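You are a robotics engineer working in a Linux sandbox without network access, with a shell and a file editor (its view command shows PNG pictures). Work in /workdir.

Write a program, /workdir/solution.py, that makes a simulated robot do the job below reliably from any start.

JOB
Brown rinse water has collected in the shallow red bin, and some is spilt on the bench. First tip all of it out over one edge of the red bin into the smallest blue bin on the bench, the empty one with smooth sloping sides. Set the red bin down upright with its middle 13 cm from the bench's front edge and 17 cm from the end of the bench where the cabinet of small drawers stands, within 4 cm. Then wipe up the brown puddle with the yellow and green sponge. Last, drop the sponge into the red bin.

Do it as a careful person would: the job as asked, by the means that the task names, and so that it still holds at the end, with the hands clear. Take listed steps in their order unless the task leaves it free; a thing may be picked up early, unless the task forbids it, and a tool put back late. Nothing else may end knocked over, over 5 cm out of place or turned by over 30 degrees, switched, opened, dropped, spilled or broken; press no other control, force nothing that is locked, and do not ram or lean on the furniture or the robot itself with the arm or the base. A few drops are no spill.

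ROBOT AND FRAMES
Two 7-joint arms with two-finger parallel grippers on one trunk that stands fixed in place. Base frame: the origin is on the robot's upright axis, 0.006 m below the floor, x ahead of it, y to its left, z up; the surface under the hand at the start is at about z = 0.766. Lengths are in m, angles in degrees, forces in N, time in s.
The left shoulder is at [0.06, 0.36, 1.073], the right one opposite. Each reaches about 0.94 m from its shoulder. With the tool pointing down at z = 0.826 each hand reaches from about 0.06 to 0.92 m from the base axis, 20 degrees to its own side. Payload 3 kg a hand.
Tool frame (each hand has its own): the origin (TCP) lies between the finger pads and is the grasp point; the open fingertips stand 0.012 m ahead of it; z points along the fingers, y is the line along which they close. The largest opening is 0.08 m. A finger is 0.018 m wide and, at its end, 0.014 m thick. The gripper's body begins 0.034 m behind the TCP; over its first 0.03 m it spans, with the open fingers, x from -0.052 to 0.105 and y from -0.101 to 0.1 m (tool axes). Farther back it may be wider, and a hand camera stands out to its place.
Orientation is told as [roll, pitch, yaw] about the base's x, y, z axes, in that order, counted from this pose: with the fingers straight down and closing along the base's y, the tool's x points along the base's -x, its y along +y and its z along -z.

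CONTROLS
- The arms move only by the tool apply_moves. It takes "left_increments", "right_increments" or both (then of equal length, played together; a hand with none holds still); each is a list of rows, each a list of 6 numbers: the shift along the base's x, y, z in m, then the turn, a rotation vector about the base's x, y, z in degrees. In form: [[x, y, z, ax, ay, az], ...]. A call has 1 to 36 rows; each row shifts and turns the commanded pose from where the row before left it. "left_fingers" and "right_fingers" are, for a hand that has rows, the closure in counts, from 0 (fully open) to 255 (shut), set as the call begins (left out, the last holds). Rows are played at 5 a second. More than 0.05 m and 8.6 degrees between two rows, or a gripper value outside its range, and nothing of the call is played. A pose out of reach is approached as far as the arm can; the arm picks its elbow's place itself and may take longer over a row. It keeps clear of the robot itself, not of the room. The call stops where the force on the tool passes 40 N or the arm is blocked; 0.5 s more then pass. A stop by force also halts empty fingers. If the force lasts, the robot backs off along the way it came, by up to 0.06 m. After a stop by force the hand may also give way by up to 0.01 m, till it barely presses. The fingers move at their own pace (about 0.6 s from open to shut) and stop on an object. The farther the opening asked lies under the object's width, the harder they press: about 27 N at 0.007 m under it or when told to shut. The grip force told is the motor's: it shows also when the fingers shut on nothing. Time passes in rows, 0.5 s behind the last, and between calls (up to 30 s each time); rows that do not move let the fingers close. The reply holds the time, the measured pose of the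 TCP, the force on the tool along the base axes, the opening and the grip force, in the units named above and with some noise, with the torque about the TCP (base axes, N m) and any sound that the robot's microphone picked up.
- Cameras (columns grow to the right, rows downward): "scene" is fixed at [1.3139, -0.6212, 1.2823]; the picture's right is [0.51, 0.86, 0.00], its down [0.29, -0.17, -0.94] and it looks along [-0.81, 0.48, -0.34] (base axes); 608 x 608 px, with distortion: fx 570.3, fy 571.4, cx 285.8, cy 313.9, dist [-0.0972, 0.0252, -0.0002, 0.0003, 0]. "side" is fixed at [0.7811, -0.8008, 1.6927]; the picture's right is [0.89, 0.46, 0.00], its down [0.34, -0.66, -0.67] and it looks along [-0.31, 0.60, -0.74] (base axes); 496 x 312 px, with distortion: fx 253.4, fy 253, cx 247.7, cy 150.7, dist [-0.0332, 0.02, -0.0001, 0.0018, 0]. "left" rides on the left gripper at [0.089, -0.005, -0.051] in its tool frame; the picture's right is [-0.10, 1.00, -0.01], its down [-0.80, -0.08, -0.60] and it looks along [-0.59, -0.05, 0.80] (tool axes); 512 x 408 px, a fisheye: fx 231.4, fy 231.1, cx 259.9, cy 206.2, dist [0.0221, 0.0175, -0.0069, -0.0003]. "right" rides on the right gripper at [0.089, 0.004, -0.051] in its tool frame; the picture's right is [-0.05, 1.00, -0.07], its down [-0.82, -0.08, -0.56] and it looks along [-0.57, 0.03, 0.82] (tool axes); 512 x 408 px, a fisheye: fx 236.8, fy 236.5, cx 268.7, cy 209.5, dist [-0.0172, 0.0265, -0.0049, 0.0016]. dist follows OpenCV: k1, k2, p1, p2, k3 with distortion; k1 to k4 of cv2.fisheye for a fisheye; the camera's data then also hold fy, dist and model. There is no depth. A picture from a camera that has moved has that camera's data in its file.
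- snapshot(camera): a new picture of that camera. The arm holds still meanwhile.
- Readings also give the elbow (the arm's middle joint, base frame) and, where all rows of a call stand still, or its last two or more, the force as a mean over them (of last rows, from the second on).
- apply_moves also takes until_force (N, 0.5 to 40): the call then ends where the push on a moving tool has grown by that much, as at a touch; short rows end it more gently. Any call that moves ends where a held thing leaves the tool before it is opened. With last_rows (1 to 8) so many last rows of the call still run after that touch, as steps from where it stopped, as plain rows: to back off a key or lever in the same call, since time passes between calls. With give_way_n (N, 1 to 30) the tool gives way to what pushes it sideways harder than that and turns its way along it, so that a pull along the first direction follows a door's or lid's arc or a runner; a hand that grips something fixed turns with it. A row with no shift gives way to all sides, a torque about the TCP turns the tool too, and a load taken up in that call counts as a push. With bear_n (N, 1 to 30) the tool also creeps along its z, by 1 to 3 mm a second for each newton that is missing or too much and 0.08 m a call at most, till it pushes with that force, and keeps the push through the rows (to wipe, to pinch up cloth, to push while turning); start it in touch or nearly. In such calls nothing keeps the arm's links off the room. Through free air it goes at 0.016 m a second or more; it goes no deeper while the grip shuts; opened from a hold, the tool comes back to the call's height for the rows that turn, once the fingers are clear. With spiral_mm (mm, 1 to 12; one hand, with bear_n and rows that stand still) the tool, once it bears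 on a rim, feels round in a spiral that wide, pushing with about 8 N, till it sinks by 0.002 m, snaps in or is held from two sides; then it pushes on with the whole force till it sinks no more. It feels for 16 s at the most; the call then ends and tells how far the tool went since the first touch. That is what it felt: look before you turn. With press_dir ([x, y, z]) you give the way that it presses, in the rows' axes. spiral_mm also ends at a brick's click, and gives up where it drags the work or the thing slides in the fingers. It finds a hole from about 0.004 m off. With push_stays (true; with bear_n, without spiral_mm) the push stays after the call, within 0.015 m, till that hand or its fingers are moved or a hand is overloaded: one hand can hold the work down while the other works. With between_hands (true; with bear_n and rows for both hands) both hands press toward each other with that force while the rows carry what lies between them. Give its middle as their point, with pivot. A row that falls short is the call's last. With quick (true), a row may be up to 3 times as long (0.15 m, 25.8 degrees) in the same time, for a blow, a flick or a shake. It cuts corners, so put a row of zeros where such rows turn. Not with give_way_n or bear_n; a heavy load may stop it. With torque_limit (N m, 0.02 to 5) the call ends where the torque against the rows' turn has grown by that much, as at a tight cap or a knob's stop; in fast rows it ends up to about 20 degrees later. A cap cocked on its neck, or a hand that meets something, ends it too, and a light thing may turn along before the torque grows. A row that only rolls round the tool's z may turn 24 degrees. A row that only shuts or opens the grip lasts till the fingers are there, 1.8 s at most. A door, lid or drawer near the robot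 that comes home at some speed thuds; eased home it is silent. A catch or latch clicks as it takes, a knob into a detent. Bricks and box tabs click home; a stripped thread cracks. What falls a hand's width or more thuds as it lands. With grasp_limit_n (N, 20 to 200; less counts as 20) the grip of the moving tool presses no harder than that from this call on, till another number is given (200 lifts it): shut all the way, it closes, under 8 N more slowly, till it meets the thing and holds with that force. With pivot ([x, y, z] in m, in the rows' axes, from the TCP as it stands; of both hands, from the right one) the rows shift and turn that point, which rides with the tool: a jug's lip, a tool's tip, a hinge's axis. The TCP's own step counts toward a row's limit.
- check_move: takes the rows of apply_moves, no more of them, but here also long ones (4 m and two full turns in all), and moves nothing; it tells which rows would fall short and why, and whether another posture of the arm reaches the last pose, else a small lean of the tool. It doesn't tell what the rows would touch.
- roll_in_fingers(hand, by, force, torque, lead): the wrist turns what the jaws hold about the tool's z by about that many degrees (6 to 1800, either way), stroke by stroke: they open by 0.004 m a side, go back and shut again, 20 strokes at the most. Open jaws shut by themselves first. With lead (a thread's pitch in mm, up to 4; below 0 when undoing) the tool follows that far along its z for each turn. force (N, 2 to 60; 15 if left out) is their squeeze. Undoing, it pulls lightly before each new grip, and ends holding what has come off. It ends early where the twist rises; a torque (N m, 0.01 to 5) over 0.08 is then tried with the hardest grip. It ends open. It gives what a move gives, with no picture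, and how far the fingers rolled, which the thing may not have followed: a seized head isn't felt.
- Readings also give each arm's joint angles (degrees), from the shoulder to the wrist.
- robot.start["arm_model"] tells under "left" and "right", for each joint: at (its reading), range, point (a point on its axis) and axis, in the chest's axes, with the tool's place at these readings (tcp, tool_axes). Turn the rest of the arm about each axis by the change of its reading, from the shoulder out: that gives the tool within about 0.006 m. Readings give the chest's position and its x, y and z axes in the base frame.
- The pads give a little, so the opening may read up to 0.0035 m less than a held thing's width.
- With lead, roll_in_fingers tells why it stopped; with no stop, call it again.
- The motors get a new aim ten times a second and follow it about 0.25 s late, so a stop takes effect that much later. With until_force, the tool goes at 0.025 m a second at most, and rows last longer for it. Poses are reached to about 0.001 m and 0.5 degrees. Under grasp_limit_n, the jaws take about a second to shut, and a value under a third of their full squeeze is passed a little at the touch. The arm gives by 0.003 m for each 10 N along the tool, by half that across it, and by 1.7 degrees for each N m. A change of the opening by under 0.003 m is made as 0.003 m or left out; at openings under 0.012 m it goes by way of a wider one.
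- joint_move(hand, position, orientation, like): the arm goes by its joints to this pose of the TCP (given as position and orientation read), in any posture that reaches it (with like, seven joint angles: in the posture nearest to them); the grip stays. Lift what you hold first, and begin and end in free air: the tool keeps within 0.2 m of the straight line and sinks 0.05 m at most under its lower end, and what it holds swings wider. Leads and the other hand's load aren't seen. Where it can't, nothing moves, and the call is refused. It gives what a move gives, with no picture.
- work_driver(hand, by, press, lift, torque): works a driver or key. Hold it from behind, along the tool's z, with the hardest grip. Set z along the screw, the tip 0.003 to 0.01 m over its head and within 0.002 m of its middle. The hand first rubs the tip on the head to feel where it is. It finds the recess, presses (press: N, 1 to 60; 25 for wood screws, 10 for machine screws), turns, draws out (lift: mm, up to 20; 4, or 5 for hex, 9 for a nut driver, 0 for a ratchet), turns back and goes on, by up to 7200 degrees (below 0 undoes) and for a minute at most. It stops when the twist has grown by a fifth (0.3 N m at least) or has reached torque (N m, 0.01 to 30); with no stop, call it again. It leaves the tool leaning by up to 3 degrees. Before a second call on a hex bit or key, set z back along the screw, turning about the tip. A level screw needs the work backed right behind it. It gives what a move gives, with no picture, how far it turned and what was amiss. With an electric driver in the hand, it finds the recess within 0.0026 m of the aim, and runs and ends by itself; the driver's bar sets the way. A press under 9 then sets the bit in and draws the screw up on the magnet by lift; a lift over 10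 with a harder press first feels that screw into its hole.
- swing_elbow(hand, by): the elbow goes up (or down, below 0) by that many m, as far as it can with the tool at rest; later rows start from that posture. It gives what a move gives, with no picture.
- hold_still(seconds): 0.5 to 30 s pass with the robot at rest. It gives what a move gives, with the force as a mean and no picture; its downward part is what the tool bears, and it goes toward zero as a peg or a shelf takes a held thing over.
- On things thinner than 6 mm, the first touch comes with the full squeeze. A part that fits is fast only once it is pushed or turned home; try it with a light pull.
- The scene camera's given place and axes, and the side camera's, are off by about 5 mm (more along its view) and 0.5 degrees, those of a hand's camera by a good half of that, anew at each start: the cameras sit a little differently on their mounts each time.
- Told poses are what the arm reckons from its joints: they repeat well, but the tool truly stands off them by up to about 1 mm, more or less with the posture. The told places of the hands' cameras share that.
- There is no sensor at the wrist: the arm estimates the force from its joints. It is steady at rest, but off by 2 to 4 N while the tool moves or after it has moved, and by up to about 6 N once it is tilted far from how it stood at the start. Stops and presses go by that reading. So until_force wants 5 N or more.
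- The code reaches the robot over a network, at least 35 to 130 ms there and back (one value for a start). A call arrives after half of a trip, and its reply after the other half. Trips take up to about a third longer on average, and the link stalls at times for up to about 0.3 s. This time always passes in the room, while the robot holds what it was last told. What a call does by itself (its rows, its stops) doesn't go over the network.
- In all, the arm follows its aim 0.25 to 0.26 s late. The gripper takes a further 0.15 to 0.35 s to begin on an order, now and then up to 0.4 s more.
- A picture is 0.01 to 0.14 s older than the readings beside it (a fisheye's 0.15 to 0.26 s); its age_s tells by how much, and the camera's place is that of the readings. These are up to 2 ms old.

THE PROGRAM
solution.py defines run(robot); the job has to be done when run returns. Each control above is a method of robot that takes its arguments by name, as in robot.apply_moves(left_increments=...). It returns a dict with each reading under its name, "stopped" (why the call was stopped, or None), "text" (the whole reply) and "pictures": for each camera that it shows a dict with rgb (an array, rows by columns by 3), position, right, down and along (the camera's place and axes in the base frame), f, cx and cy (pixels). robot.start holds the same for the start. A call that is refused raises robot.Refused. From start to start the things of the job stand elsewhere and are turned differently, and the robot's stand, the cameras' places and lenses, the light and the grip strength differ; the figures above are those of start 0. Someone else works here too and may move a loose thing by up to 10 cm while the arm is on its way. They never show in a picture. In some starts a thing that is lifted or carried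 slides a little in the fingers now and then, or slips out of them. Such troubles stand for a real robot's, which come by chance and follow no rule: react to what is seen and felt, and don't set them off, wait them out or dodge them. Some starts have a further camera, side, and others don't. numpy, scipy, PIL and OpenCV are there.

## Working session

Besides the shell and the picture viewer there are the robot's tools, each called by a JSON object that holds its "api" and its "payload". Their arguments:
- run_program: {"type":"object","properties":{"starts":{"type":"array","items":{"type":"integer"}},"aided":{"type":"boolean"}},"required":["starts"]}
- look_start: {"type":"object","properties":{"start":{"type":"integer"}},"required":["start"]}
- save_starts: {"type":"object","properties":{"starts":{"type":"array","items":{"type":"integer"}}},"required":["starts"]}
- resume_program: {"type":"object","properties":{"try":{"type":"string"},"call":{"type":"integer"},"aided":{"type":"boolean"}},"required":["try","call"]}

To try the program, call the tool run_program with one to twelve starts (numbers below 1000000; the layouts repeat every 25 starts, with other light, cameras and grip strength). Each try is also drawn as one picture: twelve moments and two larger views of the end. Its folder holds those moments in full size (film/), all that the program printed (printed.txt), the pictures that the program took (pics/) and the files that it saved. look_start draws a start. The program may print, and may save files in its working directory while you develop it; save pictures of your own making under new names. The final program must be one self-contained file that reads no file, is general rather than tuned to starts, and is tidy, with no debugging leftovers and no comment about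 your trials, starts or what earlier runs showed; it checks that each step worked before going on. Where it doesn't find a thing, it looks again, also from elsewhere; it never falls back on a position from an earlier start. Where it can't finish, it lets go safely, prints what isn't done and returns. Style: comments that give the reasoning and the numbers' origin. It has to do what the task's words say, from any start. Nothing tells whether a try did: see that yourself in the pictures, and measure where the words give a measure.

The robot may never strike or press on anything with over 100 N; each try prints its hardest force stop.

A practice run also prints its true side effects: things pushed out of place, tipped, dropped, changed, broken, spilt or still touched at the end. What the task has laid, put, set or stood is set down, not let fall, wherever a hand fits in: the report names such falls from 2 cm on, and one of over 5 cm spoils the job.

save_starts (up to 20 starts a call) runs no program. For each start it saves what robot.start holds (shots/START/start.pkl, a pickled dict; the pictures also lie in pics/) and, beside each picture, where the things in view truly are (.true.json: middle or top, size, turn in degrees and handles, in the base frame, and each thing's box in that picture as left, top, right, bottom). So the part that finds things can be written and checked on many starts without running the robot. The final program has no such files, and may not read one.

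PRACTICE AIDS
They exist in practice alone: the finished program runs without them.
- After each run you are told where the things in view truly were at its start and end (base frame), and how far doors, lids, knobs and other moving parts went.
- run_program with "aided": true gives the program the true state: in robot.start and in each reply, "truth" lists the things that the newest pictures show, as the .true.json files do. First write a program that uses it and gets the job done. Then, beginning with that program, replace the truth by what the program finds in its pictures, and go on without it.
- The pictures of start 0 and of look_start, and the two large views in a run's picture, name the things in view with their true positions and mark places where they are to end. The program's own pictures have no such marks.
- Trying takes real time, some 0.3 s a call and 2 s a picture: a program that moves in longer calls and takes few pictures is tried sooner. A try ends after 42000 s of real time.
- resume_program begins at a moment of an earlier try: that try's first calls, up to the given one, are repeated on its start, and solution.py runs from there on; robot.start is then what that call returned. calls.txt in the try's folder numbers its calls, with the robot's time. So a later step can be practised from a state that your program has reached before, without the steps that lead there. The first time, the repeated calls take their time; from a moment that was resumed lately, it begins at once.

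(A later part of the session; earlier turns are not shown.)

{"api": "run_program", "payload": {"starts": [78,79,84,85,111], "aided": true}}

```text
start 78: the program ran to its end; ended at 203 s after 120 calls; force stops 0; side effects: none; picture: runs/012_start78/film.png
truly, at the start (base frame, m): red reject bin middle [0.528, 0.437, 0.793], turned -75.0 degrees; small blue parts bin middle [0.524, 0.026, 0.821], turned -79.0 degrees; packing bench front top [0.574, -0.374, 0.756], turned -85.0 degrees; sponge middle [0.558, -0.536, 0.772]; tare key middle [0.702, 0.35, 0.82], slid to -0.0 (shut 0.0, open 0.002); scale power key middle [0.712, 0.305, 0.82], slid to -0.0 (shut 0.0, open 0.002)
truly, at the end (base frame, m): red reject bin middle [0.491, 0.428, 0.793], turned -85.0 degrees; small blue parts bin middle [0.524, 0.026, 0.821], turned -79.0 degrees; packing bench front top [0.574, -0.374, 0.756], turned -85.0 degrees; sponge middle [0.525, -0.487, 0.772]; no-go ring gauge middle [0.707, -0.389, 0.763], turned -122.0 degrees; ring gauge middle [0.783, -0.304, 0.763], turned -80.0 degrees; steel shaft middle [0.921, -0.532, 0.775], turned 5.0 degrees
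truly, parts that move: tare key slides from 0 (shut) to 2 (open) mm: -0 at the start, -0 to -0 on the way, -0 at the end; scale power key slides from 0 (shut) to 2 (open) mm: -0 at the start, -0 to -0 on the way, -0 at the end
z 0.7563 puddle 650
[2.3, 2.2, 2.1] True
drag [-0.035  0.049  0.   ] [-0.035  0.049  0.   ] 0
Trying to wipe: the right hand stopped in row 5 (right hand): the held thing left the tool; the commanded pose is now the measured one.
at drop

start 79: the program ran to its end; ended at 201 s after 118 calls; force stops 0; side effects: none; picture: runs/012_start79/film.png
truly, at the start (base frame, m): red reject bin middle [0.562, 0.344, 0.8], turned -60.0 degrees; small blue parts bin middle [0.542, -0.114, 0.827], turned -98.0 degrees; packing bench front top [0.514, -0.468, 0.762], turned -95.0 degrees; sponge middle [0.607, -0.419, 0.779]
truly, at the end (base frame, m): red reject bin middle [0.572, 0.334, 0.8], turned -95.0 degrees; small blue parts bin middle [0.542, -0.114, 0.827], turned -98.0 degrees; packing bench front top [0.514, -0.468, 0.762], turned -95.0 degrees; sponge middle [0.552, -0.443, 0.779]; ring gauge middle [0.669, -0.5, 0.769], turned -125.0 degrees; no-go ring gauge middle [0.637, -0.569, 0.769], turned -143.0 degrees; steel shaft middle [0.853, -0.471, 0.795], turned -9.0 degrees; dull steel blank middle [0.839, -0.559, 0.796], turned -9.0 degrees; steel shaft middle [0.825, -0.309, 0.781], turned -12.0 degrees; nylon shaft rest middle [0.846, -0.515, 0.781], turned -99.0 degrees; steel shaft middle [0.85, -0.33, 0.781], turned -11.0 degrees; steel shaft middle [0.856, -0.291, 0.781], turned -5.0 degrees; steel shaft middle [0.86, -0.275, 0.781], turned -8.0 degrees; steel shaft middle [0.838, -0.227, 0.785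], turned -2.0 degrees; steel shaft middle [0.869, -0.26, 0.786], turned -7.0 degrees; steel shaft middle [0.877, -0.241, 0.781], turned 5.0 degrees
truly, parts that move: tare key slides from 0 (shut) to 2 (open) mm: -0 at the start, -0 to -0 on the way, -0 at the end; scale power key slides from 0 (shut) to 2 (open) mm: -0 at the start, -0 to -0 on the way, -0 at the end
z 0.7612 puddle 666
[2.2, 2.2, 2.5] True
drag [-0.054 -0.026  0.   ] [-0.054 -0.026  0.   ] 0
at drop

start 84: the program ran to its end; ended at 40 s after 24 calls; force stops 0; side effects: spilled 10 ml or g; reject bin is still touched; sponge was laid on the spill, not wiped over it; something was spilt; picture: runs/012_start84/film.png
truly, at the start (base frame, m): red reject bin middle [0.563, 0.344, 0.804], turned 110.0 degrees; small blue parts bin middle [0.581, -0.071, 0.832], turned -90.0 degrees; packing bench front top [0.563, -0.428, 0.767], turned -93.0 degrees; sponge middle [0.594, -0.538, 0.783]
truly, at the end (base frame, m): red reject bin middle [0.561, 0.345, 0.972], turned 110.0 degrees; small blue parts bin middle [0.581, -0.071, 0.832], turned -90.0 degrees; packing bench front top [0.563, -0.428, 0.767], turned -93.0 degrees; sponge middle [0.594, -0.538, 0.783]; ring gauge middle [0.694, -0.404, 0.774], turned -92.0 degrees; no-go ring gauge middle [0.722, -0.455, 0.774], turned -100.0 degrees; tare key middle [0.77, 0.264, 0.831], slid to -0.0 (shut 0.0, open 0.002); scale power key middle [0.78, 0.219, 0.831], slid to -0.0 (shut 0.0, open 0.002); parts scale middle [0.859, 0.335, 0.812], turned -77.0 degrees; steel shaft middle [0.868, -0.257, 0.785], turned -10.0 degrees; steel shaft middle [0.894, -0.278, 0.785], turned -9.0 degrees; steel shaft middle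 [0.937, -0.449, 0.799], turned 6.0 degrees; steel shaft middle [0.899, -0.238, 0.785], turned -3.0 degrees; nylon shaft rest middle [0.942, -0.494, 0.786], turned -84.0 degrees
truly, parts that move: tare key slides from 0 (shut) to 2 (open) mm: -0 at the start, -0 to -0 on the way, -0 at the end; scale power key slides from 0 (shut) to 2 (open) mm: -0 at the start, -0 to -0 on the way, -0 at the end
z 0.767 puddle 685
WOKEN [58.0]

start 85: the program crashed; ended at 38 s after 23 calls; force stops 0; side effects: sponge was laid on the spill, not wiped over it; picture: runs/012_start85/film.png
truly, at the start (base frame, m): red reject bin middle [0.593, 0.371, 0.789], turned 96.0 degrees; small blue parts bin middle [0.601, 0.008, 0.817], turned -79.0 degrees; packing bench front top [0.638, -0.346, 0.752], turned -85.0 degrees; sponge middle [0.713, -0.406, 0.768]
truly, at the end (base frame, m): red reject bin middle [0.582, 0.369, 0.789], turned 97.0 degrees; small blue parts bin middle [0.601, 0.008, 0.817], turned -79.0 degrees; packing bench front top [0.638, -0.346, 0.752], turned -85.0 degrees; sponge middle [0.713, -0.406, 0.768]; scale power key middle [0.748, 0.376, 0.816], slid to -0.0 (shut 0.0, open 0.002); tare key middle [0.761, 0.42, 0.816], slid to -0.0 (shut 0.0, open 0.002); no-go ring gauge middle [0.803, -0.437, 0.759], turned -70.0 degrees; ring gauge middle [0.831, -0.326, 0.759], turned -75.0 degrees; parts scale middle [0.873, 0.439, 0.797], turned -107.0 degrees
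truly, parts that move: tare key slides from 0 (shut) to 2 (open) mm: -0 at the start, -0 to -0 on the way, -0 at the end; scale power key slides from 0 (shut) to 2 (open) mm: -0 at the start, -0 to -0 on the way, -0 at the end
z 0.7522 puddle 672
Traceback (most recent call last):
  File "solution.py", line 1150, in run
    try: _real_run(_Proxy(robot))
         ~~~~~~~~~^^^^^^^^^^^^^^^
  File "solution.py", line 1159, in _real_run
    job.take_red_bin()
    ~~~~~~~~~~~~~~~~^^
  File "solution.py", line 783, in take_red_bin
    self.carry(self.red_bin.shifted(Z * RED_CARRY), speed=0.08)
    ~~~~~~~~~~^^^^^^^^^^^^^^^^^^^^^^^^^^^^^^^^^^^^^^^^^^^^^^^^^
  File "solution.py", line 787, in carry
    self.left.move(*(pose @ RED_GRIP for pose in poses), speed=speed, spin=spin, eased=eased)
    ~~~~~~~~~~~~~~^^^^^^^^^^^^^^^^^^^^^^^^^^^^^^^^^^^^^^^^^^^^^^^^^^^^^^^^^^^^^^^^^^^^^^^^^^^
  File "solution.py", line 583, in move
    raise Setback(f"the {self.side} hand {stopped}")
<run_path>.Setback: the left hand stopped in row 10 (left hand): the held thing left the tool; the commanded pose is now the measured one

start 111: the program ran to its end; ended at 197 s after 120 calls; force stops 0; side effects: none; picture: runs/012_start111/film.png
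truly, at the start (base frame, m): red reject bin middle [0.607, 0.42, 0.789], turned -91.0 degrees; small blue parts bin middle [0.614, 0.006, 0.817], turned 95.0 degrees; packing bench front top [0.633, -0.399, 0.752], turned -89.0 degrees; sponge middle [0.708, -0.51, 0.768]; tare key middle [0.777, 0.305, 0.816], slid to -0.0 (shut 0.0, open 0.002); scale power key middle [0.78, 0.26, 0.816], slid to -0.0 (shut 0.0, open 0.002)
truly, at the end (base frame, m): red reject bin middle [0.608, 0.405, 0.789], turned -89.0 degrees; small blue parts bin middle [0.614, 0.006, 0.817], turned 95.0 degrees; packing bench front top [0.633, -0.399, 0.752], turned -89.0 degrees; sponge middle [0.675, -0.46, 0.768]; ring gauge middle [0.783, -0.388, 0.759], turned -40.0 degrees; no-go ring gauge middle [0.86, -0.456, 0.759], turned -43.0 degrees; steel shaft middle [0.967, -0.58, 0.771], turned 1.0 degrees; steel shaft middle [0.969, -0.589, 0.771], turned 1.0 degrees; steel shaft middle [0.966, -0.599, 0.771], turned 1.0 degrees; steel shaft middle [0.968, -0.608, 0.771], turned 1.0 degrees; steel shaft middle [0.97, -0.618, 0.771], turned 1.0 degrees; steel shaft middle [0.968, -0.627, 0.771], turned 1.0 degrees; dull steel blank middle [1.022, -0.449, 0.785], turned -6.0 degrees; steel shaft middle [0.968, -0.636, 0.771], turned 1.0 degrees; steel shaft middle [0.971, -0.646, 0.771], turned 1.0 degrees; steel shaft middle [0.923, -0.204, 0.77], turned -6.0 degrees
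truly, parts that move: tare key slides from 0 (shut) to 2 (open) mm: -0 at the start, -0 to -0 on the way, -0 at the end; scale power key slides from 0 (shut) to 2 (open) mm: -0 at the start, -0 to -0 on the way, -0 at the end
z 0.7523 puddle 705
[2.4, 2.4, 2.3] True
drag [-0.031  0.051  0.   ] [-0.033  0.05   0.   ] -1
at drop
```

```bash
cd /workdir && ls -la . dev runs | head -120 && cat dev/build.sh
```

```text
.:
total 92
drwxr-xr-x  8 agent agent  4096 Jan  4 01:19 .
drwxr-xr-x 22 root  root   4096 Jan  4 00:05 ..
drwxr-xr-x  2 agent agent  4096 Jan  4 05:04 __pycache__
drwxr-xr-x  2 agent agent  4096 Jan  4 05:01 dev
drwxr-xr-x  2 agent agent  4096 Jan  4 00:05 pics
drwxr-xr-x 54 agent agent  4096 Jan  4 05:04 runs
drwxr-xr-x 15 agent agent  4096 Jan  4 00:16 shots
-rw-r--r--  1 agent agent 59810 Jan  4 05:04 solution.py
drwxr-xr-x  3 agent agent  4096 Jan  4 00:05 start0

dev:
total 180
drwxr-xr-x 2 agent agent  4096 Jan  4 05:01 .
drwxr-xr-x 8 agent agent  4096 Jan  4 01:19 ..
-rwxr-xr-x 1 agent agent   101 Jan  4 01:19 build.sh
-rw-r--r-- 1 agent agent  2402 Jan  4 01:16 calib.py
-rw-r--r-- 1 agent agent  2918 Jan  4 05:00 dbg.py
-rw-r--r-- 1 agent agent    32 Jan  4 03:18 dry.py
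-rw-r--r-- 1 agent agent  1326 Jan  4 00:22 e1.py
-rw-r--r-- 1 agent agent  2124 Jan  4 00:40 e2.py
-rw-r--r-- 1 agent agent  1214 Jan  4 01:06 e3.py
-rw-r--r-- 1 agent agent   879 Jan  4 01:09 e4.py
-rw-r--r-- 1 agent agent  1164 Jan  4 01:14 e5.py
-rw-r--r-- 1 agent agent  1090 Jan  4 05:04 exp1.py
-rw-r--r-- 1 agent agent  1518 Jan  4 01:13 geo.py
-rw-r--r-- 1 agent agent  1289 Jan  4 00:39 kin.py
-rw-r--r-- 1 agent agent  2135 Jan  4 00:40 lib0.py
-rw-r--r-- 1 agent agent   640 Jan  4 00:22 mont.py
-rw-r--r-- 1 agent agent 25938 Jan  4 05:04 p1.py
-rw-r--r-- 1 agent agent 29864 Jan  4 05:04 p2.py
-rw-r--r-- 1 agent agent 24430 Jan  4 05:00 p2_old.py
-rw-r--r-- 1 agent agent  1078 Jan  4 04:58 resid.py
-rw-r--r-- 1 agent agent  1028 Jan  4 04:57 summ.py
-rw-r--r-- 1 agent agent  2384 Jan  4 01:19 t1.py
-rw-r--r-- 1 agent agent  1592 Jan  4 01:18 t2.py
-rw-r--r-- 1 agent agent   624 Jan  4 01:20 t3.py
-rw-r--r-- 1 agent agent  4257 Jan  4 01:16 v1.py
-rw-r--r-- 1 agent agent   973 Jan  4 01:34 vw.py

runs:
total 216
drwxr-xr-x 54 agent agent 4096 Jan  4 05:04 .
drwxr-xr-x  8 agent agent 4096 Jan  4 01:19 ..
drwxr-xr-x  4 agent agent 4096 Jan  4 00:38 002_start0
drwxr-xr-x  4 agent agent 4096 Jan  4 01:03 003_start0
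drwxr-xr-x  4 agent agent 4096 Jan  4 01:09 004_start0
drwxr-xr-x  4 agent agent 4096 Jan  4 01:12 005_start0
drwxr-xr-x  4 agent agent 4096 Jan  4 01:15 006_start12
drwxr-xr-x  4 agent agent 4096 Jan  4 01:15 006_start27
drwxr-xr-x  4 agent agent 4096 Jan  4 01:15 006_start28
drwxr-xr-x  4 agent agent 4096 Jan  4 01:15 006_start29
drwxr-xr-x  4 agent agent 4096 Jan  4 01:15 006_start31
drwxr-xr-x  4 agent agent 4096 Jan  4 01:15 006_start32
drwxr-xr-x  4 agent agent 4096 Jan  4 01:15 006_start35
drwxr-xr-x  4 agent agent 4096 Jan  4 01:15 006_start36
drwxr-xr-x  4 agent agent 4096 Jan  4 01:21 007_start1
drwxr-xr-x  4 agent agent 4096 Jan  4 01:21 007_start10
drwxr-xr-x  4 agent agent 4096 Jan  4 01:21 007_start11
drwxr-xr-x  4 agent agent 4096 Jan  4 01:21 007_start12
drwxr-xr-x  4 agent agent 4096 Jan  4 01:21 007_start2
drwxr-xr-x  4 agent agent 4096 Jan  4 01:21 007_start3
drwxr-xr-x  4 agent agent 4096 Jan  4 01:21 007_start4
drwxr-xr-x  4 agent agent 4096 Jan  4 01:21 007_start5
drwxr-xr-x  4 agent agent 4096 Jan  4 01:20 007_start6
drwxr-xr-x  4 agent agent 4096 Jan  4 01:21 007_start7
drwxr-xr-x  4 agent agent 4096 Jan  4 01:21 007_start8
drwxr-xr-x  4 agent agent 4096 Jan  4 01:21 007_start9
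drwxr-xr-x  4 agent agent 4096 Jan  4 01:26 008_start1
drwxr-xr-x  4 agent agent 4096 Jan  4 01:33 008_start4
drwxr-xr-x  4 agent agent 4096 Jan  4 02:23 009_start1
drwxr-xr-x  4 agent agent 4096 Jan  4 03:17 009_start10
drwxr-xr-x  4 agent agent 4096 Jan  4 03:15 009_start4
drwxr-xr-x  4 agent agent 4096 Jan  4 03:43 010_start50
drwxr-xr-x  4 agent agent 4096 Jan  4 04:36 010_start52
drwxr-xr-x  4 agent agent 4096 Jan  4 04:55 010_start53
drwxr-xr-x  4 agent agent 4096 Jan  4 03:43 010_start54
drwxr-xr-x  4 agent agent 4096 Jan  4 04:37 010_start55
drwxr-xr-x  4 agent agent 4096 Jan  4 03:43 010_start56
drwxr-xr-x  4 agent agent 4096 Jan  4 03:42 010_start57
drwxr-xr-x  4 agent agent 4096 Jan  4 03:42 010_start58
drwxr-xr-x  4 agent agent 4096 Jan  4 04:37 010_start59
drwxr-xr-x  4 agent agent 4096 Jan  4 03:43 010_start60
drwxr-xr-x  4 agent agent 4096 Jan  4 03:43 010_start61
drwxr-xr-x  4 agent agent 4096 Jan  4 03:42 010_start62
drwxr-xr-x  4 agent agent 4096 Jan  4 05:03 011_start52
drwxr-xr-x  4 agent agent 4096 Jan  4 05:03 011_start53
drwxr-xr-x  4 agent agent 4096 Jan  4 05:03 011_start55
drwxr-xr-x  4 agent agent 4096 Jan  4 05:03 011_start59
drwxr-xr-x  4 agent agent 4096 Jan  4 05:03 011_start81
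drwxr-xr-x  4 agent agent 4096 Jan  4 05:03 011_start86
drwxr-xr-x  4 agent agent 4096 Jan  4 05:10 012_start111
drwxr-xr-x  4 agent agent 4096 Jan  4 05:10 012_start78
drwxr-xr-x  4 agent agent 4096 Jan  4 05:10 012_start79
drwxr-xr-x  4 agent agent 4096 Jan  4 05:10 012_start84
drwxr-xr-x  4 agent agent 4096 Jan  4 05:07 012_start85
#!/bin/sh
cd /workdir; cat dev/p1.py dev/p2.py "$@" > solution.py; python3 -m py_compile solution.py
```

```bash
cd /workdir && cat dev/p1.py
```

```text
"""Tip the red bin's water into the small blue bin, set the red bin down, wipe up, bin the sponge.

The left hand works with the red bin and the right one with the sponge. Everything is found
with the two hand cameras: they are the best calibrated ones and can be taken close.
Lengths are in m, angles in degrees and forces in N, in the base frame unless said otherwise.
"""
from dataclasses import dataclass

import cv2
import numpy as np
from scipy import ndimage
from scipy.optimize import least_squares
from scipy.spatial.transform import Rotation

X, Y, Z = np.eye(3)
FINGERS_DOWN = np.diag([-1.0, 1.0, -1.0])  # the tool's axes at orientation [0, 0, 0]

# The red bin's place, from the job's words.
FROM_FRONT, FROM_END, PLACE_TOLERANCE = 0.13, 0.17, 0.04

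# The things' outer shapes as stacks of rounded rectangles, measured on the things themselves.
# A row is (height, half width along the thing's x, half length along its y, corner radius).
RED_BIN = np.array([[0.003, 0.0614, 0.1416, 0.008],
                    [0.069, 0.0686, 0.1478, 0.016],
                    [0.075, 0.0686, 0.1478, 0.016]])
BLUE_BIN = np.array([[0.003, 0.076, 0.130, 0.012],
                     [0.060, 0.090, 0.145, 0.012],
                     [0.115, 0.117, 0.169, 0.028],
                     [0.130, 0.117, 0.169, 0.028]])
SPONGE = np.array([[0.001, 0.032, 0.047, 0.008],
                   [0.031, 0.032, 0.047, 0.008]])
# Its upper layer: the green scourer, 0.007 thick, or the yellow foam if it lies on its back.
SPONGE_TOPS = {"green": SPONGE + [[0.023, 0, 0, 0], [0, 0, 0, 0]],
               "yellow": SPONGE + [[0.007, 0, 0, 0], [0, 0, 0, 0]]}
RED_HEIGHT, BLUE_HEIGHT, SPONGE_HEIGHT = RED_BIN[-1, 0], BLUE_BIN[-1, 0], SPONGE[-1, 0]
CRATE_HEIGHT = 0.17  # the two big crates, with the liner in one of them
CRATE_BULGE = 0.022  # by which that liner stands out over the crate's foot

# The robot, from its data sheet.
RIGHT_SHOULDER = np.array([0.06, -0.36, 1.073])
FULL_OPENING = 0.08
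FINGERTIP = 0.012  # ahead of the TCP
PALM = 0.034  # behind the TCP
OPEN_FINGERTIPS = np.array([[x, y, FINGERTIP] for x in (-0.01, 0.01) for y in (-0.055, 0.055)])
# Round the underside of the palm, with the camera's stalk on one side and a block on the other.
HAND_OUTLINE = np.array([[x, side * y, -PALM] for side in (1, -1) for x, y in (
    (0.105, 0.02), (0.075, 0.02), (0.045, 0.025), (0.032, 0.05), (0.032, 0.075), (0.03, 0.102), (0, 0.102),
    (-0.03, 0.102), (-0.032, 0.075), (-0.032, 0.05), (-0.052, 0.025), (-0.052, 0))])


class Setback(Exception):
    """A step did not work out; the text says what was seen or felt."""


# ------------------------------------------------------------------------------------ geometry

def turn(axis, degrees):
    axis = np.asarray(axis, float)
    return Rotation.from_rotvec(axis / np.linalg.norm(axis) * degrees, degrees=True).as_matrix()


def box_distance(points, half, radius=0.0):
    """Signed distance of 2-d points from a rounded rectangle about the origin."""
    over = np.abs(points) - half + np.expand_dims(radius, -1)
    return np.linalg.norm(np.maximum(over, 0), axis=-1) + np.minimum(over.max(-1), 0) - radius


def grid(xs, ys, z=0.0):
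    x, y = np.meshgrid(xs, ys, indexing="ij")
    return np.stack([x, y, np.full(x.shape, z)], -1)


@dataclass
class Pose:
    """A frame. A thing's origin is the middle of its foot; the bench's is its front corner at the
    cabinet's end, with x toward the back and y off that end."""
    at: np.ndarray
    axes: np.ndarray

    def to_base(self, points):
        return self.at + np.asarray(points) @ self.axes.T

    def to_local(self, points):
        return (np.asarray(points) - self.at) @ self.axes

    def __matmul__(self, other):
        return Pose(self.to_base(other.at), self.axes @ other.axes)

    def inverse(self):
        return Pose(-self.at @ self.axes, self.axes.T)

    def shifted(self, by):
        return Pose(self.at + by, self.axes)

    def at_height(self, z):
        return self.shifted(Z * (z - self.at[2]))

    def step_to(self, other):
        """Shift and rotation vector that lead to the other pose, as one row of apply_moves."""
        spin = Rotation.from_matrix(other.axes @ self.axes.T).as_rotvec(degrees=True)
        return np.r_[other.at - self.at, spin]

    def stepped(self, row):
        spin = Rotation.from_rotvec(row[3:], degrees=True).as_matrix()
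        return Pose(self.at + row[:3], spin @ self.axes)

    @property
    def yaw(self):
        return np.degrees(np.arctan2(-self.axes[0, 1], self.axes[1, 1]))

    @property
    def tilt(self):
        return np.degrees(np.arccos(np.clip(self.axes[2, 2], -1, 1)))


def upright(at, yaw=0.0):
    return Pose(np.array(at, float), turn(Z, yaw))


def hand_down(at, yaw=0.0, pitch=0.0):
    """The tool pointing down; a positive pitch brings its camera's view nearer to the vertical."""
    return Pose(np.array(at, float), turn(Z, yaw) @ turn(Y, pitch) @ FINGERS_DOWN)


def apart(a, b):
    return np.linalg.norm(a.at[:2] - b.at[:2])


# -------------------------------------------------------------------------------------- seeing

def sample(image, pixels):
    if image.dtype == bool:
        return sample(image.astype(np.float32), pixels) > 0.5
    return cv2.remap(image, pixels.astype(np.float32), None, cv2.INTER_LINEAR)


def blobs(mask, least):
    """The mask's connected parts of at least so many cells, holes filled, the largest first."""
    labels, _ = ndimage.label(ndimage.binary_opening(mask))
    sizes = np.bincount(labels.ravel())[1:]
    return [ndimage.binary_fill_holes(labels == i + 1)
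            for i in np.argsort(-sizes)[:5] if sizes[i] >= least]


class View:
    """A picture of a hand's fisheye camera, with its geometry and colour measures."""

    def __init__(self, picture, tool, opening):
        self.tool = tool
        axes = np.column_stack([picture["right"], picture["down"], picture["along"]])
        self.camera = Pose(np.array(picture["position"], float), axes)
        self.focal = np.array([picture["f"], picture["fy"]])
        self.centre = np.array([picture["cx"], picture["cy"]])
        self.lens = np.r_[np.asarray(picture["dist"])[::-1], 1.0]
        self.rgb = cv2.GaussianBlur(np.asarray(picture["rgb"], np.float32), (0, 0), 0.8)
        # Logs of colour ratios hardly change with light and shade; the 8 calms dark grain.
        logs = np.log(self.rgb + 8)
        self.redness = logs[..., 0] - logs[..., 1]
        self.blueness = logs[..., 2] - logs[..., 1]
        self.clear = self._clear_of_hand(opening)
        # As (redness, blueness) the bench is about (-0.25, -0.1), the floor (0, -0.1), red
        # plastic (1, -0.1) and blue plastic (-0.45, 0.5). The limits lie midway.
        self.red = self.redness > 0.45
        self.blue = self.blueness - self.redness > 0.55

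    def _bend(self, angle):
        return np.polyval(self.lens, np.minimum(angle, 1.3) ** 2)  # holds only inside the picture

    def pixels(self, points):
        local = self.camera.to_local(points)
        off_axis = np.linalg.norm(local[..., :2], axis=-1, keepdims=True) + 1e-12
        angle = np.arctan2(off_axis, local[..., 2:])
        return self.centre + self.focal * local[..., :2] / off_axis * angle * self._bend(angle)

    def rays(self, pixels):
        flat = (pixels - self.centre) / self.focal
        angle = bent = np.linalg.norm(flat, axis=-1, keepdims=True) + 1e-12
        for _ in range(8):
            angle = bent / self._bend(angle)
        return np.concatenate([flat / bent * np.sin(angle), np.cos(angle)], -1) @ self.camera.axes.T

    def on_plane(self, rays, z):
        reach = (z - self.camera.at[2]) / np.minimum(rays[..., 2:], -0.05)
        return self.camera.at + reach * rays

    def _clear_of_hand(self, opening):
        """The pixels inside the lens's circle (1.13 rad) that neither palm nor fingers cover."""
        rows, columns = self.redness.shape
        rays = self.rays(np.stack(np.meshgrid(np.arange(1.5, columns, 4), np.arange(1.5, rows, 4)), -1))
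        clear = rays @ self.camera.axes[:, 2] > np.cos(1.07)
        rays, eye = rays @ self.tool.axes, self.tool.to_local(self.camera.at)
        clear &= rays[..., 2] > np.tan(np.radians(20)) * np.abs(rays[..., 0])  # the palm's edge
        for z in np.linspace(-0.03, FINGERTIP + 0.004, 16):  # slices of the fingers, 5 mm to spare
            hit = eye + rays * (z - eye[2]) / np.maximum(rays[..., 2:], 1e-3)
            behind_pad = np.abs(hit[..., 1]) - opening / 2
            clear &= (np.abs(hit[..., 0]) > 0.015) | (behind_pad < -0.004) | (behind_pad > 0.025 - 0.3 * z)
        clear[[0, -1]] = clear[:, [0, -1]] = False
        return cv2.resize(clear.astype(np.uint8), (columns, rows), interpolation=cv2.INTER_NEAREST) > 0

    def outline(self, blob, convex=True):
        """Rays that graze a blob's edge, placed where the colour has changed by half, so that
        neither blur nor the blob's own threshold makes the thing look larger or smaller."""
        found, _ = cv2.findContours(blob.astype(np.uint8), cv2.RETR_EXTERNAL, cv2.CHAIN_APPROX_NONE)
        line = ndimage.gaussian_filter1d(max(found, key=len)[:, 0].astype(float), 2, axis=0, mode="wrap")
        along = np.roll(line, -2, 0) - np.roll(line, 2, 0)
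        across = along[:, ::-1] * [1, -1] / (np.linalg.norm(along, axis=1, keepdims=True) + 1e-9)
        line, across = line[::3], across[::3]
        steps = np.arange(-3.5, 3.6, 0.5)
        probes = line[:, None] + steps[:, None] * across[:, None]
        colours = sample(self.rgb, probes)
        colours = colours - colours[:, -1:]
        share = (colours * colours[:, :1]).sum(-1) / ((colours[:, :1] ** 2).sum(-1) + 1e-9)
        shift = steps[0] + 0.5 * (np.clip(share, 0, 1).sum(1) - 0.5)
        rays = self.rays(line + shift[:, None] * across)
        keep = sample(self.clear, probes).all(1)
        if convex:  # then a bay in the outline is a label or a glint
            local = rays @ self.camera.axes
            flat = np.float32(local[:, :2] / local[:, 2:] * self.focal)
            hull = cv2.convexHull(flat)
            depth = np.array([cv2.pointPolygonTest(hull, point.tolist(), True) for point in flat])
            keep &= depth * local[:, 2] ** 2 < 6
        return rays[keep]

    def against_bench(self, bench):
        """Redness and blueness less those of the bench, which takes the colour cast out."""
        near = bench.to_local(self.camera.at)[1] + np.arange(-0.3, 0.3, 0.01)
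        pixels = self.pixels(bench.to_base(grid(np.arange(0.01, 0.26, 0.01), np.minimum(near, -0.01))))
        bare = sample(self.clear & ~self.blue & (self.redness < -0.05), pixels)
        if not bare.any():
            raise Setback("the bench is out of the camera's sight")
        return [ndimage.gaussian_filter(measure, 1) - np.median(sample(measure, pixels)[bare])
                for measure in (self.redness, self.blueness)]


@dataclass
class Sighting:
    view: View
    rays: np.ndarray  # along a thing's outline

    def seen_from(self, pose, mount):
        """The camera's place and the rays in that frame. mount is the camera's error on its bracket:
        a shift and a small turn (rad) in tool axes."""
        tool = self.view.tool.axes
        return (pose.to_local(self.view.camera.at + tool @ mount[:3]),
                (self.rays + np.cross(tool @ mount[3:], self.rays)) @ pose.axes)


def passes(shape, pose, sighting, mount):
    """How far outside each level of the shape each ray passes, and how many pixels a metre is there."""
    eye, rays = sighting.seen_from(pose, mount)
    steep = np.maximum(-rays[:, 2:], 0.05)
    reach = np.maximum(eye[2] - shape[:, 0], 0.005) / steep
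    beside = box_distance(eye[:2] + reach[..., None] * rays[:, None, :2], shape[:, 1:3], shape[:, 3])
    return beside, sighting.view.focal[0] * np.sqrt(steep) / reach


def misses(shape, pose, sighting, mount):
    """By how many pixels each ray passes outside the shape (below 0: cuts into it)."""
    beside, scale = passes(shape, pose, sighting, mount)
    return (beside * scale).min(1)


MOUNT_ERROR = np.array([0.003] * 3 + [0.005] * 3)  # what the hand cameras' data may be off by


@dataclass
class Fit:
    pose: Pose
    mount: np.ndarray
    share: float  # of the outline that lies within 2.5 pixels of the shape, in the worst picture

    def agrees(self, shape, sighting):
        """Whether a look from just above shows the thing's edges within 8 mm of where they should be."""
        if sighting is None:
            return False
        beside, _ = passes(shape, self.pose, sighting, self.mount)
        return np.mean(np.abs(beside.min(1)) < 0.008) > 0.85


def fit_shape(shape, sightings, guess):
    """Fit an upright shape to its outlines in pictures of one camera. The camera's mounting error
    is fitted too: it turns with the hand and the thing doesn't, so turned views tell them apart."""
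    scale = np.r_[0.1, 0.1, 0.001, 30.0, MOUNT_ERROR]  # what x, y, z, yaw and the mount may be off by

    def unpack(values):
        values = values * scale
        return upright(guess.at + values[:3], guess.yaw + values[3]), values[4:]

    def residuals(values, slack):
        pose, mount = unpack(values)
        off = np.concatenate([misses(shape, pose, each, mount) for each in sightings])
        # Cauchy loss: parts of an outline belong to labels, glints or neighbours. Neighbouring
        # edge points share their errors, so each counts as if it were good to 2 pixels only.
        return np.r_[np.sign(off) * slack * np.sqrt(np.log1p((off / slack) ** 2)) / 2, values]

    values = np.zeros(len(scale))
    for slack in (6.0, 1.5):
        values = least_squares(residuals, values, args=(slack,), max_nfev=20, ftol=1e-4).x
    pose, mount = unpack(values)
    share = min(np.mean(np.abs(misses(shape, pose, each, mount)) < 2.5) for each in sightings)
    return Fit(upright(pose.at, (pose.yaw + 90) % 180 - 90), mount, share)


def sight(view, mask, shape, bench_z):
    """The blob of the mask that has the given shape, as (Sighting, Fit), or None."""
    height, half = shape[-1, 0], shape[-1, 1:3]
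    for blob in blobs(mask, 150):
        rays = view.outline(blob)
        if len(rays) < 15:
            continue
        points = view.on_plane(rays, bench_z + height)[:, :2]
        middle, sides, angle = cv2.minAreaRect(points.astype(np.float32))
        size = np.sort(sides) / (2 * half)
        if size.min() < 0.55 or size.max() > 2.2:  # part may be hidden, or side faces add to it
            continue
        sighting = Sighting(view, rays)
        guess = upright([*middle, bench_z], angle + 90 * (sides[0] > sides[1]))
        fit = fit_shape(shape, [sighting], guess)
        if fit.share > 0.65 and abs(fit.pose.at[2] - bench_z) < 0.01:
            return sighting, fit
    return None


def red_outline(view):
    """The red bin from so close that it overfills the picture."""
    found = blobs(view.red, 10000)
    rays = view.outline(found[0]) if found else []
    return Sighting(view, rays) if len(rays) > 30 else None


def covers(view, shape, pose, points):
    """By how many pixels the points appear outside the shape's outline (below 0: within it)."""
    rays = points.reshape(-1, 3) - view.camera.at
    rays /= np.linalg.norm(rays, axis=1, keepdims=True)
    return misses(shape, pose, Sighting(view, rays), np.zeros(6)).reshape(points.shape[:-1])


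def shows_red_bin_at(view, pose):
    """Whether the red bin, which a hand may partly hide, shows within its expected outline and not
    beside it. A shift of about 0.02 is noticed."""
    points = pose.to_base(grid(np.arange(-0.2, 0.2, 0.005), np.arange(-0.28, 0.28, 0.005), RED_HEIGHT))
    red = ndimage.binary_opening(sample(view.red, view.pixels(points)))
    found, beside = blobs(red, 400), covers(view, RED_BIN, pose, points)
    return bool(found) and np.mean(beside[found[0]] > 6) < 0.02


def sponge_mask(view, bench, top):
    """Against the bench the scourer is (-0.2, -0.23) and the foam (0.45, -0.7). They are kept apart,
    since a narrow strip of foam beside the scourer looks like the puddle."""
    redder, bluer = view.against_bench(bench)
    if top == "yellow":
        return (redder > 0.2) & (bluer < -0.4) & ~view.red
    return (redder < -0.04) & (bluer < -0.06) & (redder + bluer < -0.19)


def sight_sponge(view, bench, top):
    return sight(view, sponge_mask(view, bench, top), SPONGE_TOPS[top], bench.at[2])


def sponge_outline(view, bench, top):
    """The sponge from just above it: only the half nearer the camera, as the other one turns grey."""
    found = blobs(sponge_mask(view, bench, top), 2000)
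    rays = view.outline(found[0]) if found else np.empty((0, 3))
    rays = rays[view.tool.to_local(view.on_plane(rays, bench.at[2] + SPONGE_HEIGHT))[:, 0] > 0.018]
    return Sighting(view, rays) if len(rays) > 30 else None


SCORES = []#DEV
def find_blue_bin(view, bench):
    """The blue bin of the small size, or None. In a picture it runs into the crate behind it, so only
    its front and ends are asked to border on other colours. It has to show whole, lest half a crate be
    taken for it."""
    blue = ndimage.binary_fill_holes(view.blue)
    cell = 0.005
    cells = bench.to_base(grid(np.arange(-0.2, 0.5, cell), np.arange(-1.3, 0.05, cell), BLUE_HEIGHT))
    pixels = view.pixels(cells)
    plan = np.float32(sample(view.clear & ~view.red, pixels) * np.where(sample(blue, pixels), 1, -1))
    span = np.arange(-60, 61) * cell
    near = upright(view.camera.at, bench.yaw).at_height(bench.at[2])  # for the perspective
    patch = near.to_base(grid(span, span, BLUE_HEIGHT))
    best = (0.0, None)
    for yaw in range(-40, 41, 4):
        pose = near @ upright([0, 0, 0], yaw)
        beside = covers(view, BLUE_BIN, pose, patch)
        inside = beside < 0
        edge = inside & (beside > -10)
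        around = ~inside & (beside < 10) & (pose.to_local(patch)[..., 0] < 0.05)
        pattern = np.float32(inside / inside.sum() + edge / edge.sum() - 2 * around / around.sum()) / 4
        scores = cv2.filter2D(plan, -1, pattern, borderType=cv2.BORDER_CONSTANT)
        peak = np.unravel_index(scores.argmax(), scores.shape)
        if scores[peak] > best[0]:
            best = (scores[peak], upright(cells[peak] - Z * BLUE_HEIGHT, pose.yaw))
    score, guess = best
    SCORES.append(round(float(score), 2))#DEV
    if score < 0.76:  # 1 is a perfect match; a corner of a bigger crate gives up to 0.7
        return None
    rays = np.concatenate([view.outline(blob, convex=False) for blob in blobs(blue, 1000)])
    rays = rays[np.abs(covers(view, BLUE_BIN, guess, view.camera.at + rays)) < 10]
    if len(rays) < 30:
        return None
    fit = fit_shape(BLUE_BIN, [Sighting(view, rays)], guess)
    return fit.pose if fit.share > 0.65 else None


def shows_blue_corner(view, pose):
    """Whether the blue bin's front right corner, which the red bin above it leaves in sight, is where
    the pose has it. A shift of about 0.03 is noticed."""
    cell = 0.005
    points = pose.to_base(grid(np.arange(-0.22, -0.04, cell), np.arange(-0.32, -0.05, cell), BLUE_HEIGHT))
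    beside, pixels = covers(view, BLUE_BIN, pose, points), view.pixels(points)
    telling = sample(view.clear & ~view.red, pixels) & (np.abs(beside) > 6)
    wrong = ndimage.binary_opening(telling & (sample(view.blue, pixels) != (beside < 0)))
    return wrong.sum() * cell ** 2 < 3e-4 and (telling & (beside < 0)).sum() * cell ** 2 > 20e-4


def shows_water_in(view, blue_bin):
    """Whether brown water lies in the blue bin: so shallow, it hides the floor's blue in patches."""
    floor = grid(np.arange(-0.06, 0.061, 0.004), np.arange(-0.11, 0.111, 0.004), 0.005)
    return np.mean(~sample(view.blue, view.pixels(blue_bin.to_base(floor)))) > 0.03


def find_bench(views, bench_z):
    """The bench's frame, from the lines where its green meets the grey floor, or None.
    The cabinet of drawers stands at the end on the robot's left."""
    cell = 0.004
    cells = grid(np.arange(0.2, 1.15, cell), np.arange(-0.9, 0.95, cell), bench_z)
    fronts, ends = [], []
    for view in views:
        pixels = view.pixels(cells)
        plain = view.clear & (view.redness < 0.2) & (np.abs(view.blueness - view.redness - 0.05) < 0.35)
        near = np.linalg.norm((cells - view.camera.at)[..., :2], axis=-1) < 0.55
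        plain = ndimage.binary_erosion(sample(plain, pixels) & near, iterations=4)
        redness = ndimage.gaussian_filter(sample(view.redness, pixels), 1)
        for found, axis, inward in ((fronts, 0, 2), (ends, 1, -2)):
            inner, outer = np.roll(redness, -inward, axis), np.roll(redness, inward, axis)
            step = outer - inner  # about 0.2 at the edge, 0.1 where the bench glares
            crest = step == ndimage.maximum_filter1d(step, 5, axis)
            found.append(cells[plain & crest & (step > 0.07) & (inner < -0.05)])
    fronts, ends = np.concatenate(fronts), np.concatenate(ends)

    def lengths_in_line(offsets):
        """For each offset, the length of edge that was seen within 6 mm of it."""
        ordered = np.sort(offsets)
        return cell * (np.searchsorted(ordered, offsets + 0.006) - np.searchsorted(ordered, offsets - 0.006))

    if min(len(fronts), len(ends)) < 25:
        return None
    offsets = max((fronts @ turn(Z, yaw)[:, 0] for yaw in np.arange(-20, 20.1, 0.5)),
                  key=lambda each: lengths_in_line(each).max())
    edge = fronts[np.abs(offsets - offsets[lengths_in_line(offsets).argmax()]) < 0.01]
    if np.ptp(edge[:, 1]) < 0.5:
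        return None
    slope, x_at_axis = np.polyfit(edge[:, 1], edge[:, 0], 1)
    front = upright([x_at_axis, 0, bench_z], -np.degrees(np.arctan(slope)))
    back, along, _ = front.to_local(ends).T
    along = along[(back > 0) & (back < 0.6)]
    lengths = lengths_in_line(along)
    # The grey scale's side makes such a line as well, but the front edge runs on past that one.
    lines = along[lengths > max(0.12, 0.4 * lengths.max(initial=0))]
    if not len(lines) or cell * np.sum(front.to_local(edge)[:, 1] > lines.max() + 0.02) > 0.1:
        return None
    return front @ upright([0, np.median(lines[lines > lines.max() - 0.015]), 0])


def find_bare_spot(view, bench):
    """A point of the bench's front strip near the camera where the hand can go down: nothing within 0.05
    of the fingers and no bin within 0.14, which is more than the palm and the camera stand out. Or None."""
    cell = 0.005
    cells = grid(np.arange(0.015, 0.35, cell), np.arange(-1.6, -0.02, cell))
    points = bench.to_base(cells)
    pixels = view.pixels(points)
    redder, bluer = view.against_bench(bench)
    bare = view.clear & (np.abs(redder) < 0.13) & (np.abs(bluer) < 0.1)
    free = ((ndimage.distance_transform_edt(sample(bare, pixels)) * cell > 0.05)
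            & (ndimage.distance_transform_edt(~sample(view.blue | view.red, pixels)) * cell > 0.14)
            & (np.abs(cells[..., 0] - 0.1) < 0.05) & (cells[..., 1] < -0.1))
    if not free.any():
        return None
    return min(points[free], key=lambda point: np.linalg.norm(point - view.camera.at))


def find_brown(view, bench, sponge, faintest):
    """Patches of brown water, the largest first, each as points in the bench's frame. Against the
    bench a puddle is (0.11, -0.2); faintest is the share of that contrast which still counts."""
    cell = 0.002
    under = bench.to_local(view.camera.at)[1]
    cells = grid(np.arange(0.012, 0.3, cell), np.arange(under - 0.3, under + 0.3, cell))
    points = bench.to_base(cells)
    redder, bluer = view.against_bench(bench)
    brown = (redder - bluer > 0.31 * faintest) & (bluer < -0.12 * faintest) & (redder > 0) & ~view.red
    plan = sample(brown & view.clear, view.pixels(points))
    if sponge is not None:
        plan &= covers(view, SPONGE + [0, 0.012, 0.012, 0], sponge, points) > 2  # squeezed, it bulges
    plan = ndimage.binary_closing(ndimage.binary_opening(plan), iterations=4)  # bridges glints
    return [cells[blob] for blob in blobs(plan, 0.5e-4 / cell ** 2)]


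class Clutter:
    """What stands on the bench around a place, from a picture taken above it. Seen from there, each
    thing covers its own foot and the bench behind it, so bench that shows is free all the way up."""
    CELL = 0.004

    def __init__(self, view, bench, blue_bin):
        self.blue_bin = blue_bin
        self.corner = Pose(bench.to_base([-0.2, bench.to_local(view.camera.at)[1] - 0.45, 0]), bench.axes)
        points = self.corner.to_base(grid(np.arange(0, 0.75, self.CELL), np.arange(0, 0.9, self.CELL)))
        pixels = view.pixels(points)
        known = sample(view.clear, pixels) & (bench.to_local(points)[..., 0] > 0.02)
        known &= covers(view, BLUE_BIN, blue_bin, points) > 5
        # The opening takes out ring gauges (0.03 wide) that mirror a crate's blue.
        crates = ndimage.binary_opening(known & sample(view.blue, pixels), iterations=5)
        redder, bluer = view.against_bench(bench)
        metal = ndimage.binary_opening(known & sample((bluer > 0.03) & (redder + bluer > 0.17), pixels))
        self.crates = ndimage.distance_transform_edt(~crates) * self.CELL
        self.low_things = ndimage.distance_transform_edt(~metal) * self.CELL

    def _least(self, distances, points):
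        index = np.round(self.corner.to_local(points).reshape(-1, 3)[:, :2] / self.CELL).astype(int)
        return distances[tuple(np.clip(index, 0, np.array(distances.shape) - 1).T)].min()

    def room_for_hand(self, tool):
        """The gap between a hand that works at bench level and the bins, which are taller."""
        points = tool.to_base(HAND_OUTLINE)
        to_rim = box_distance(self.blue_bin.to_local(points)[:, :2], BLUE_BIN[-1, 1:3], BLUE_BIN[-1, 3])
        return min(to_rim.min(), self._least(self.crates, points) - CRATE_BULGE)

    def room_on_bench(self, points):
        return self._least(self.low_things, points)
```

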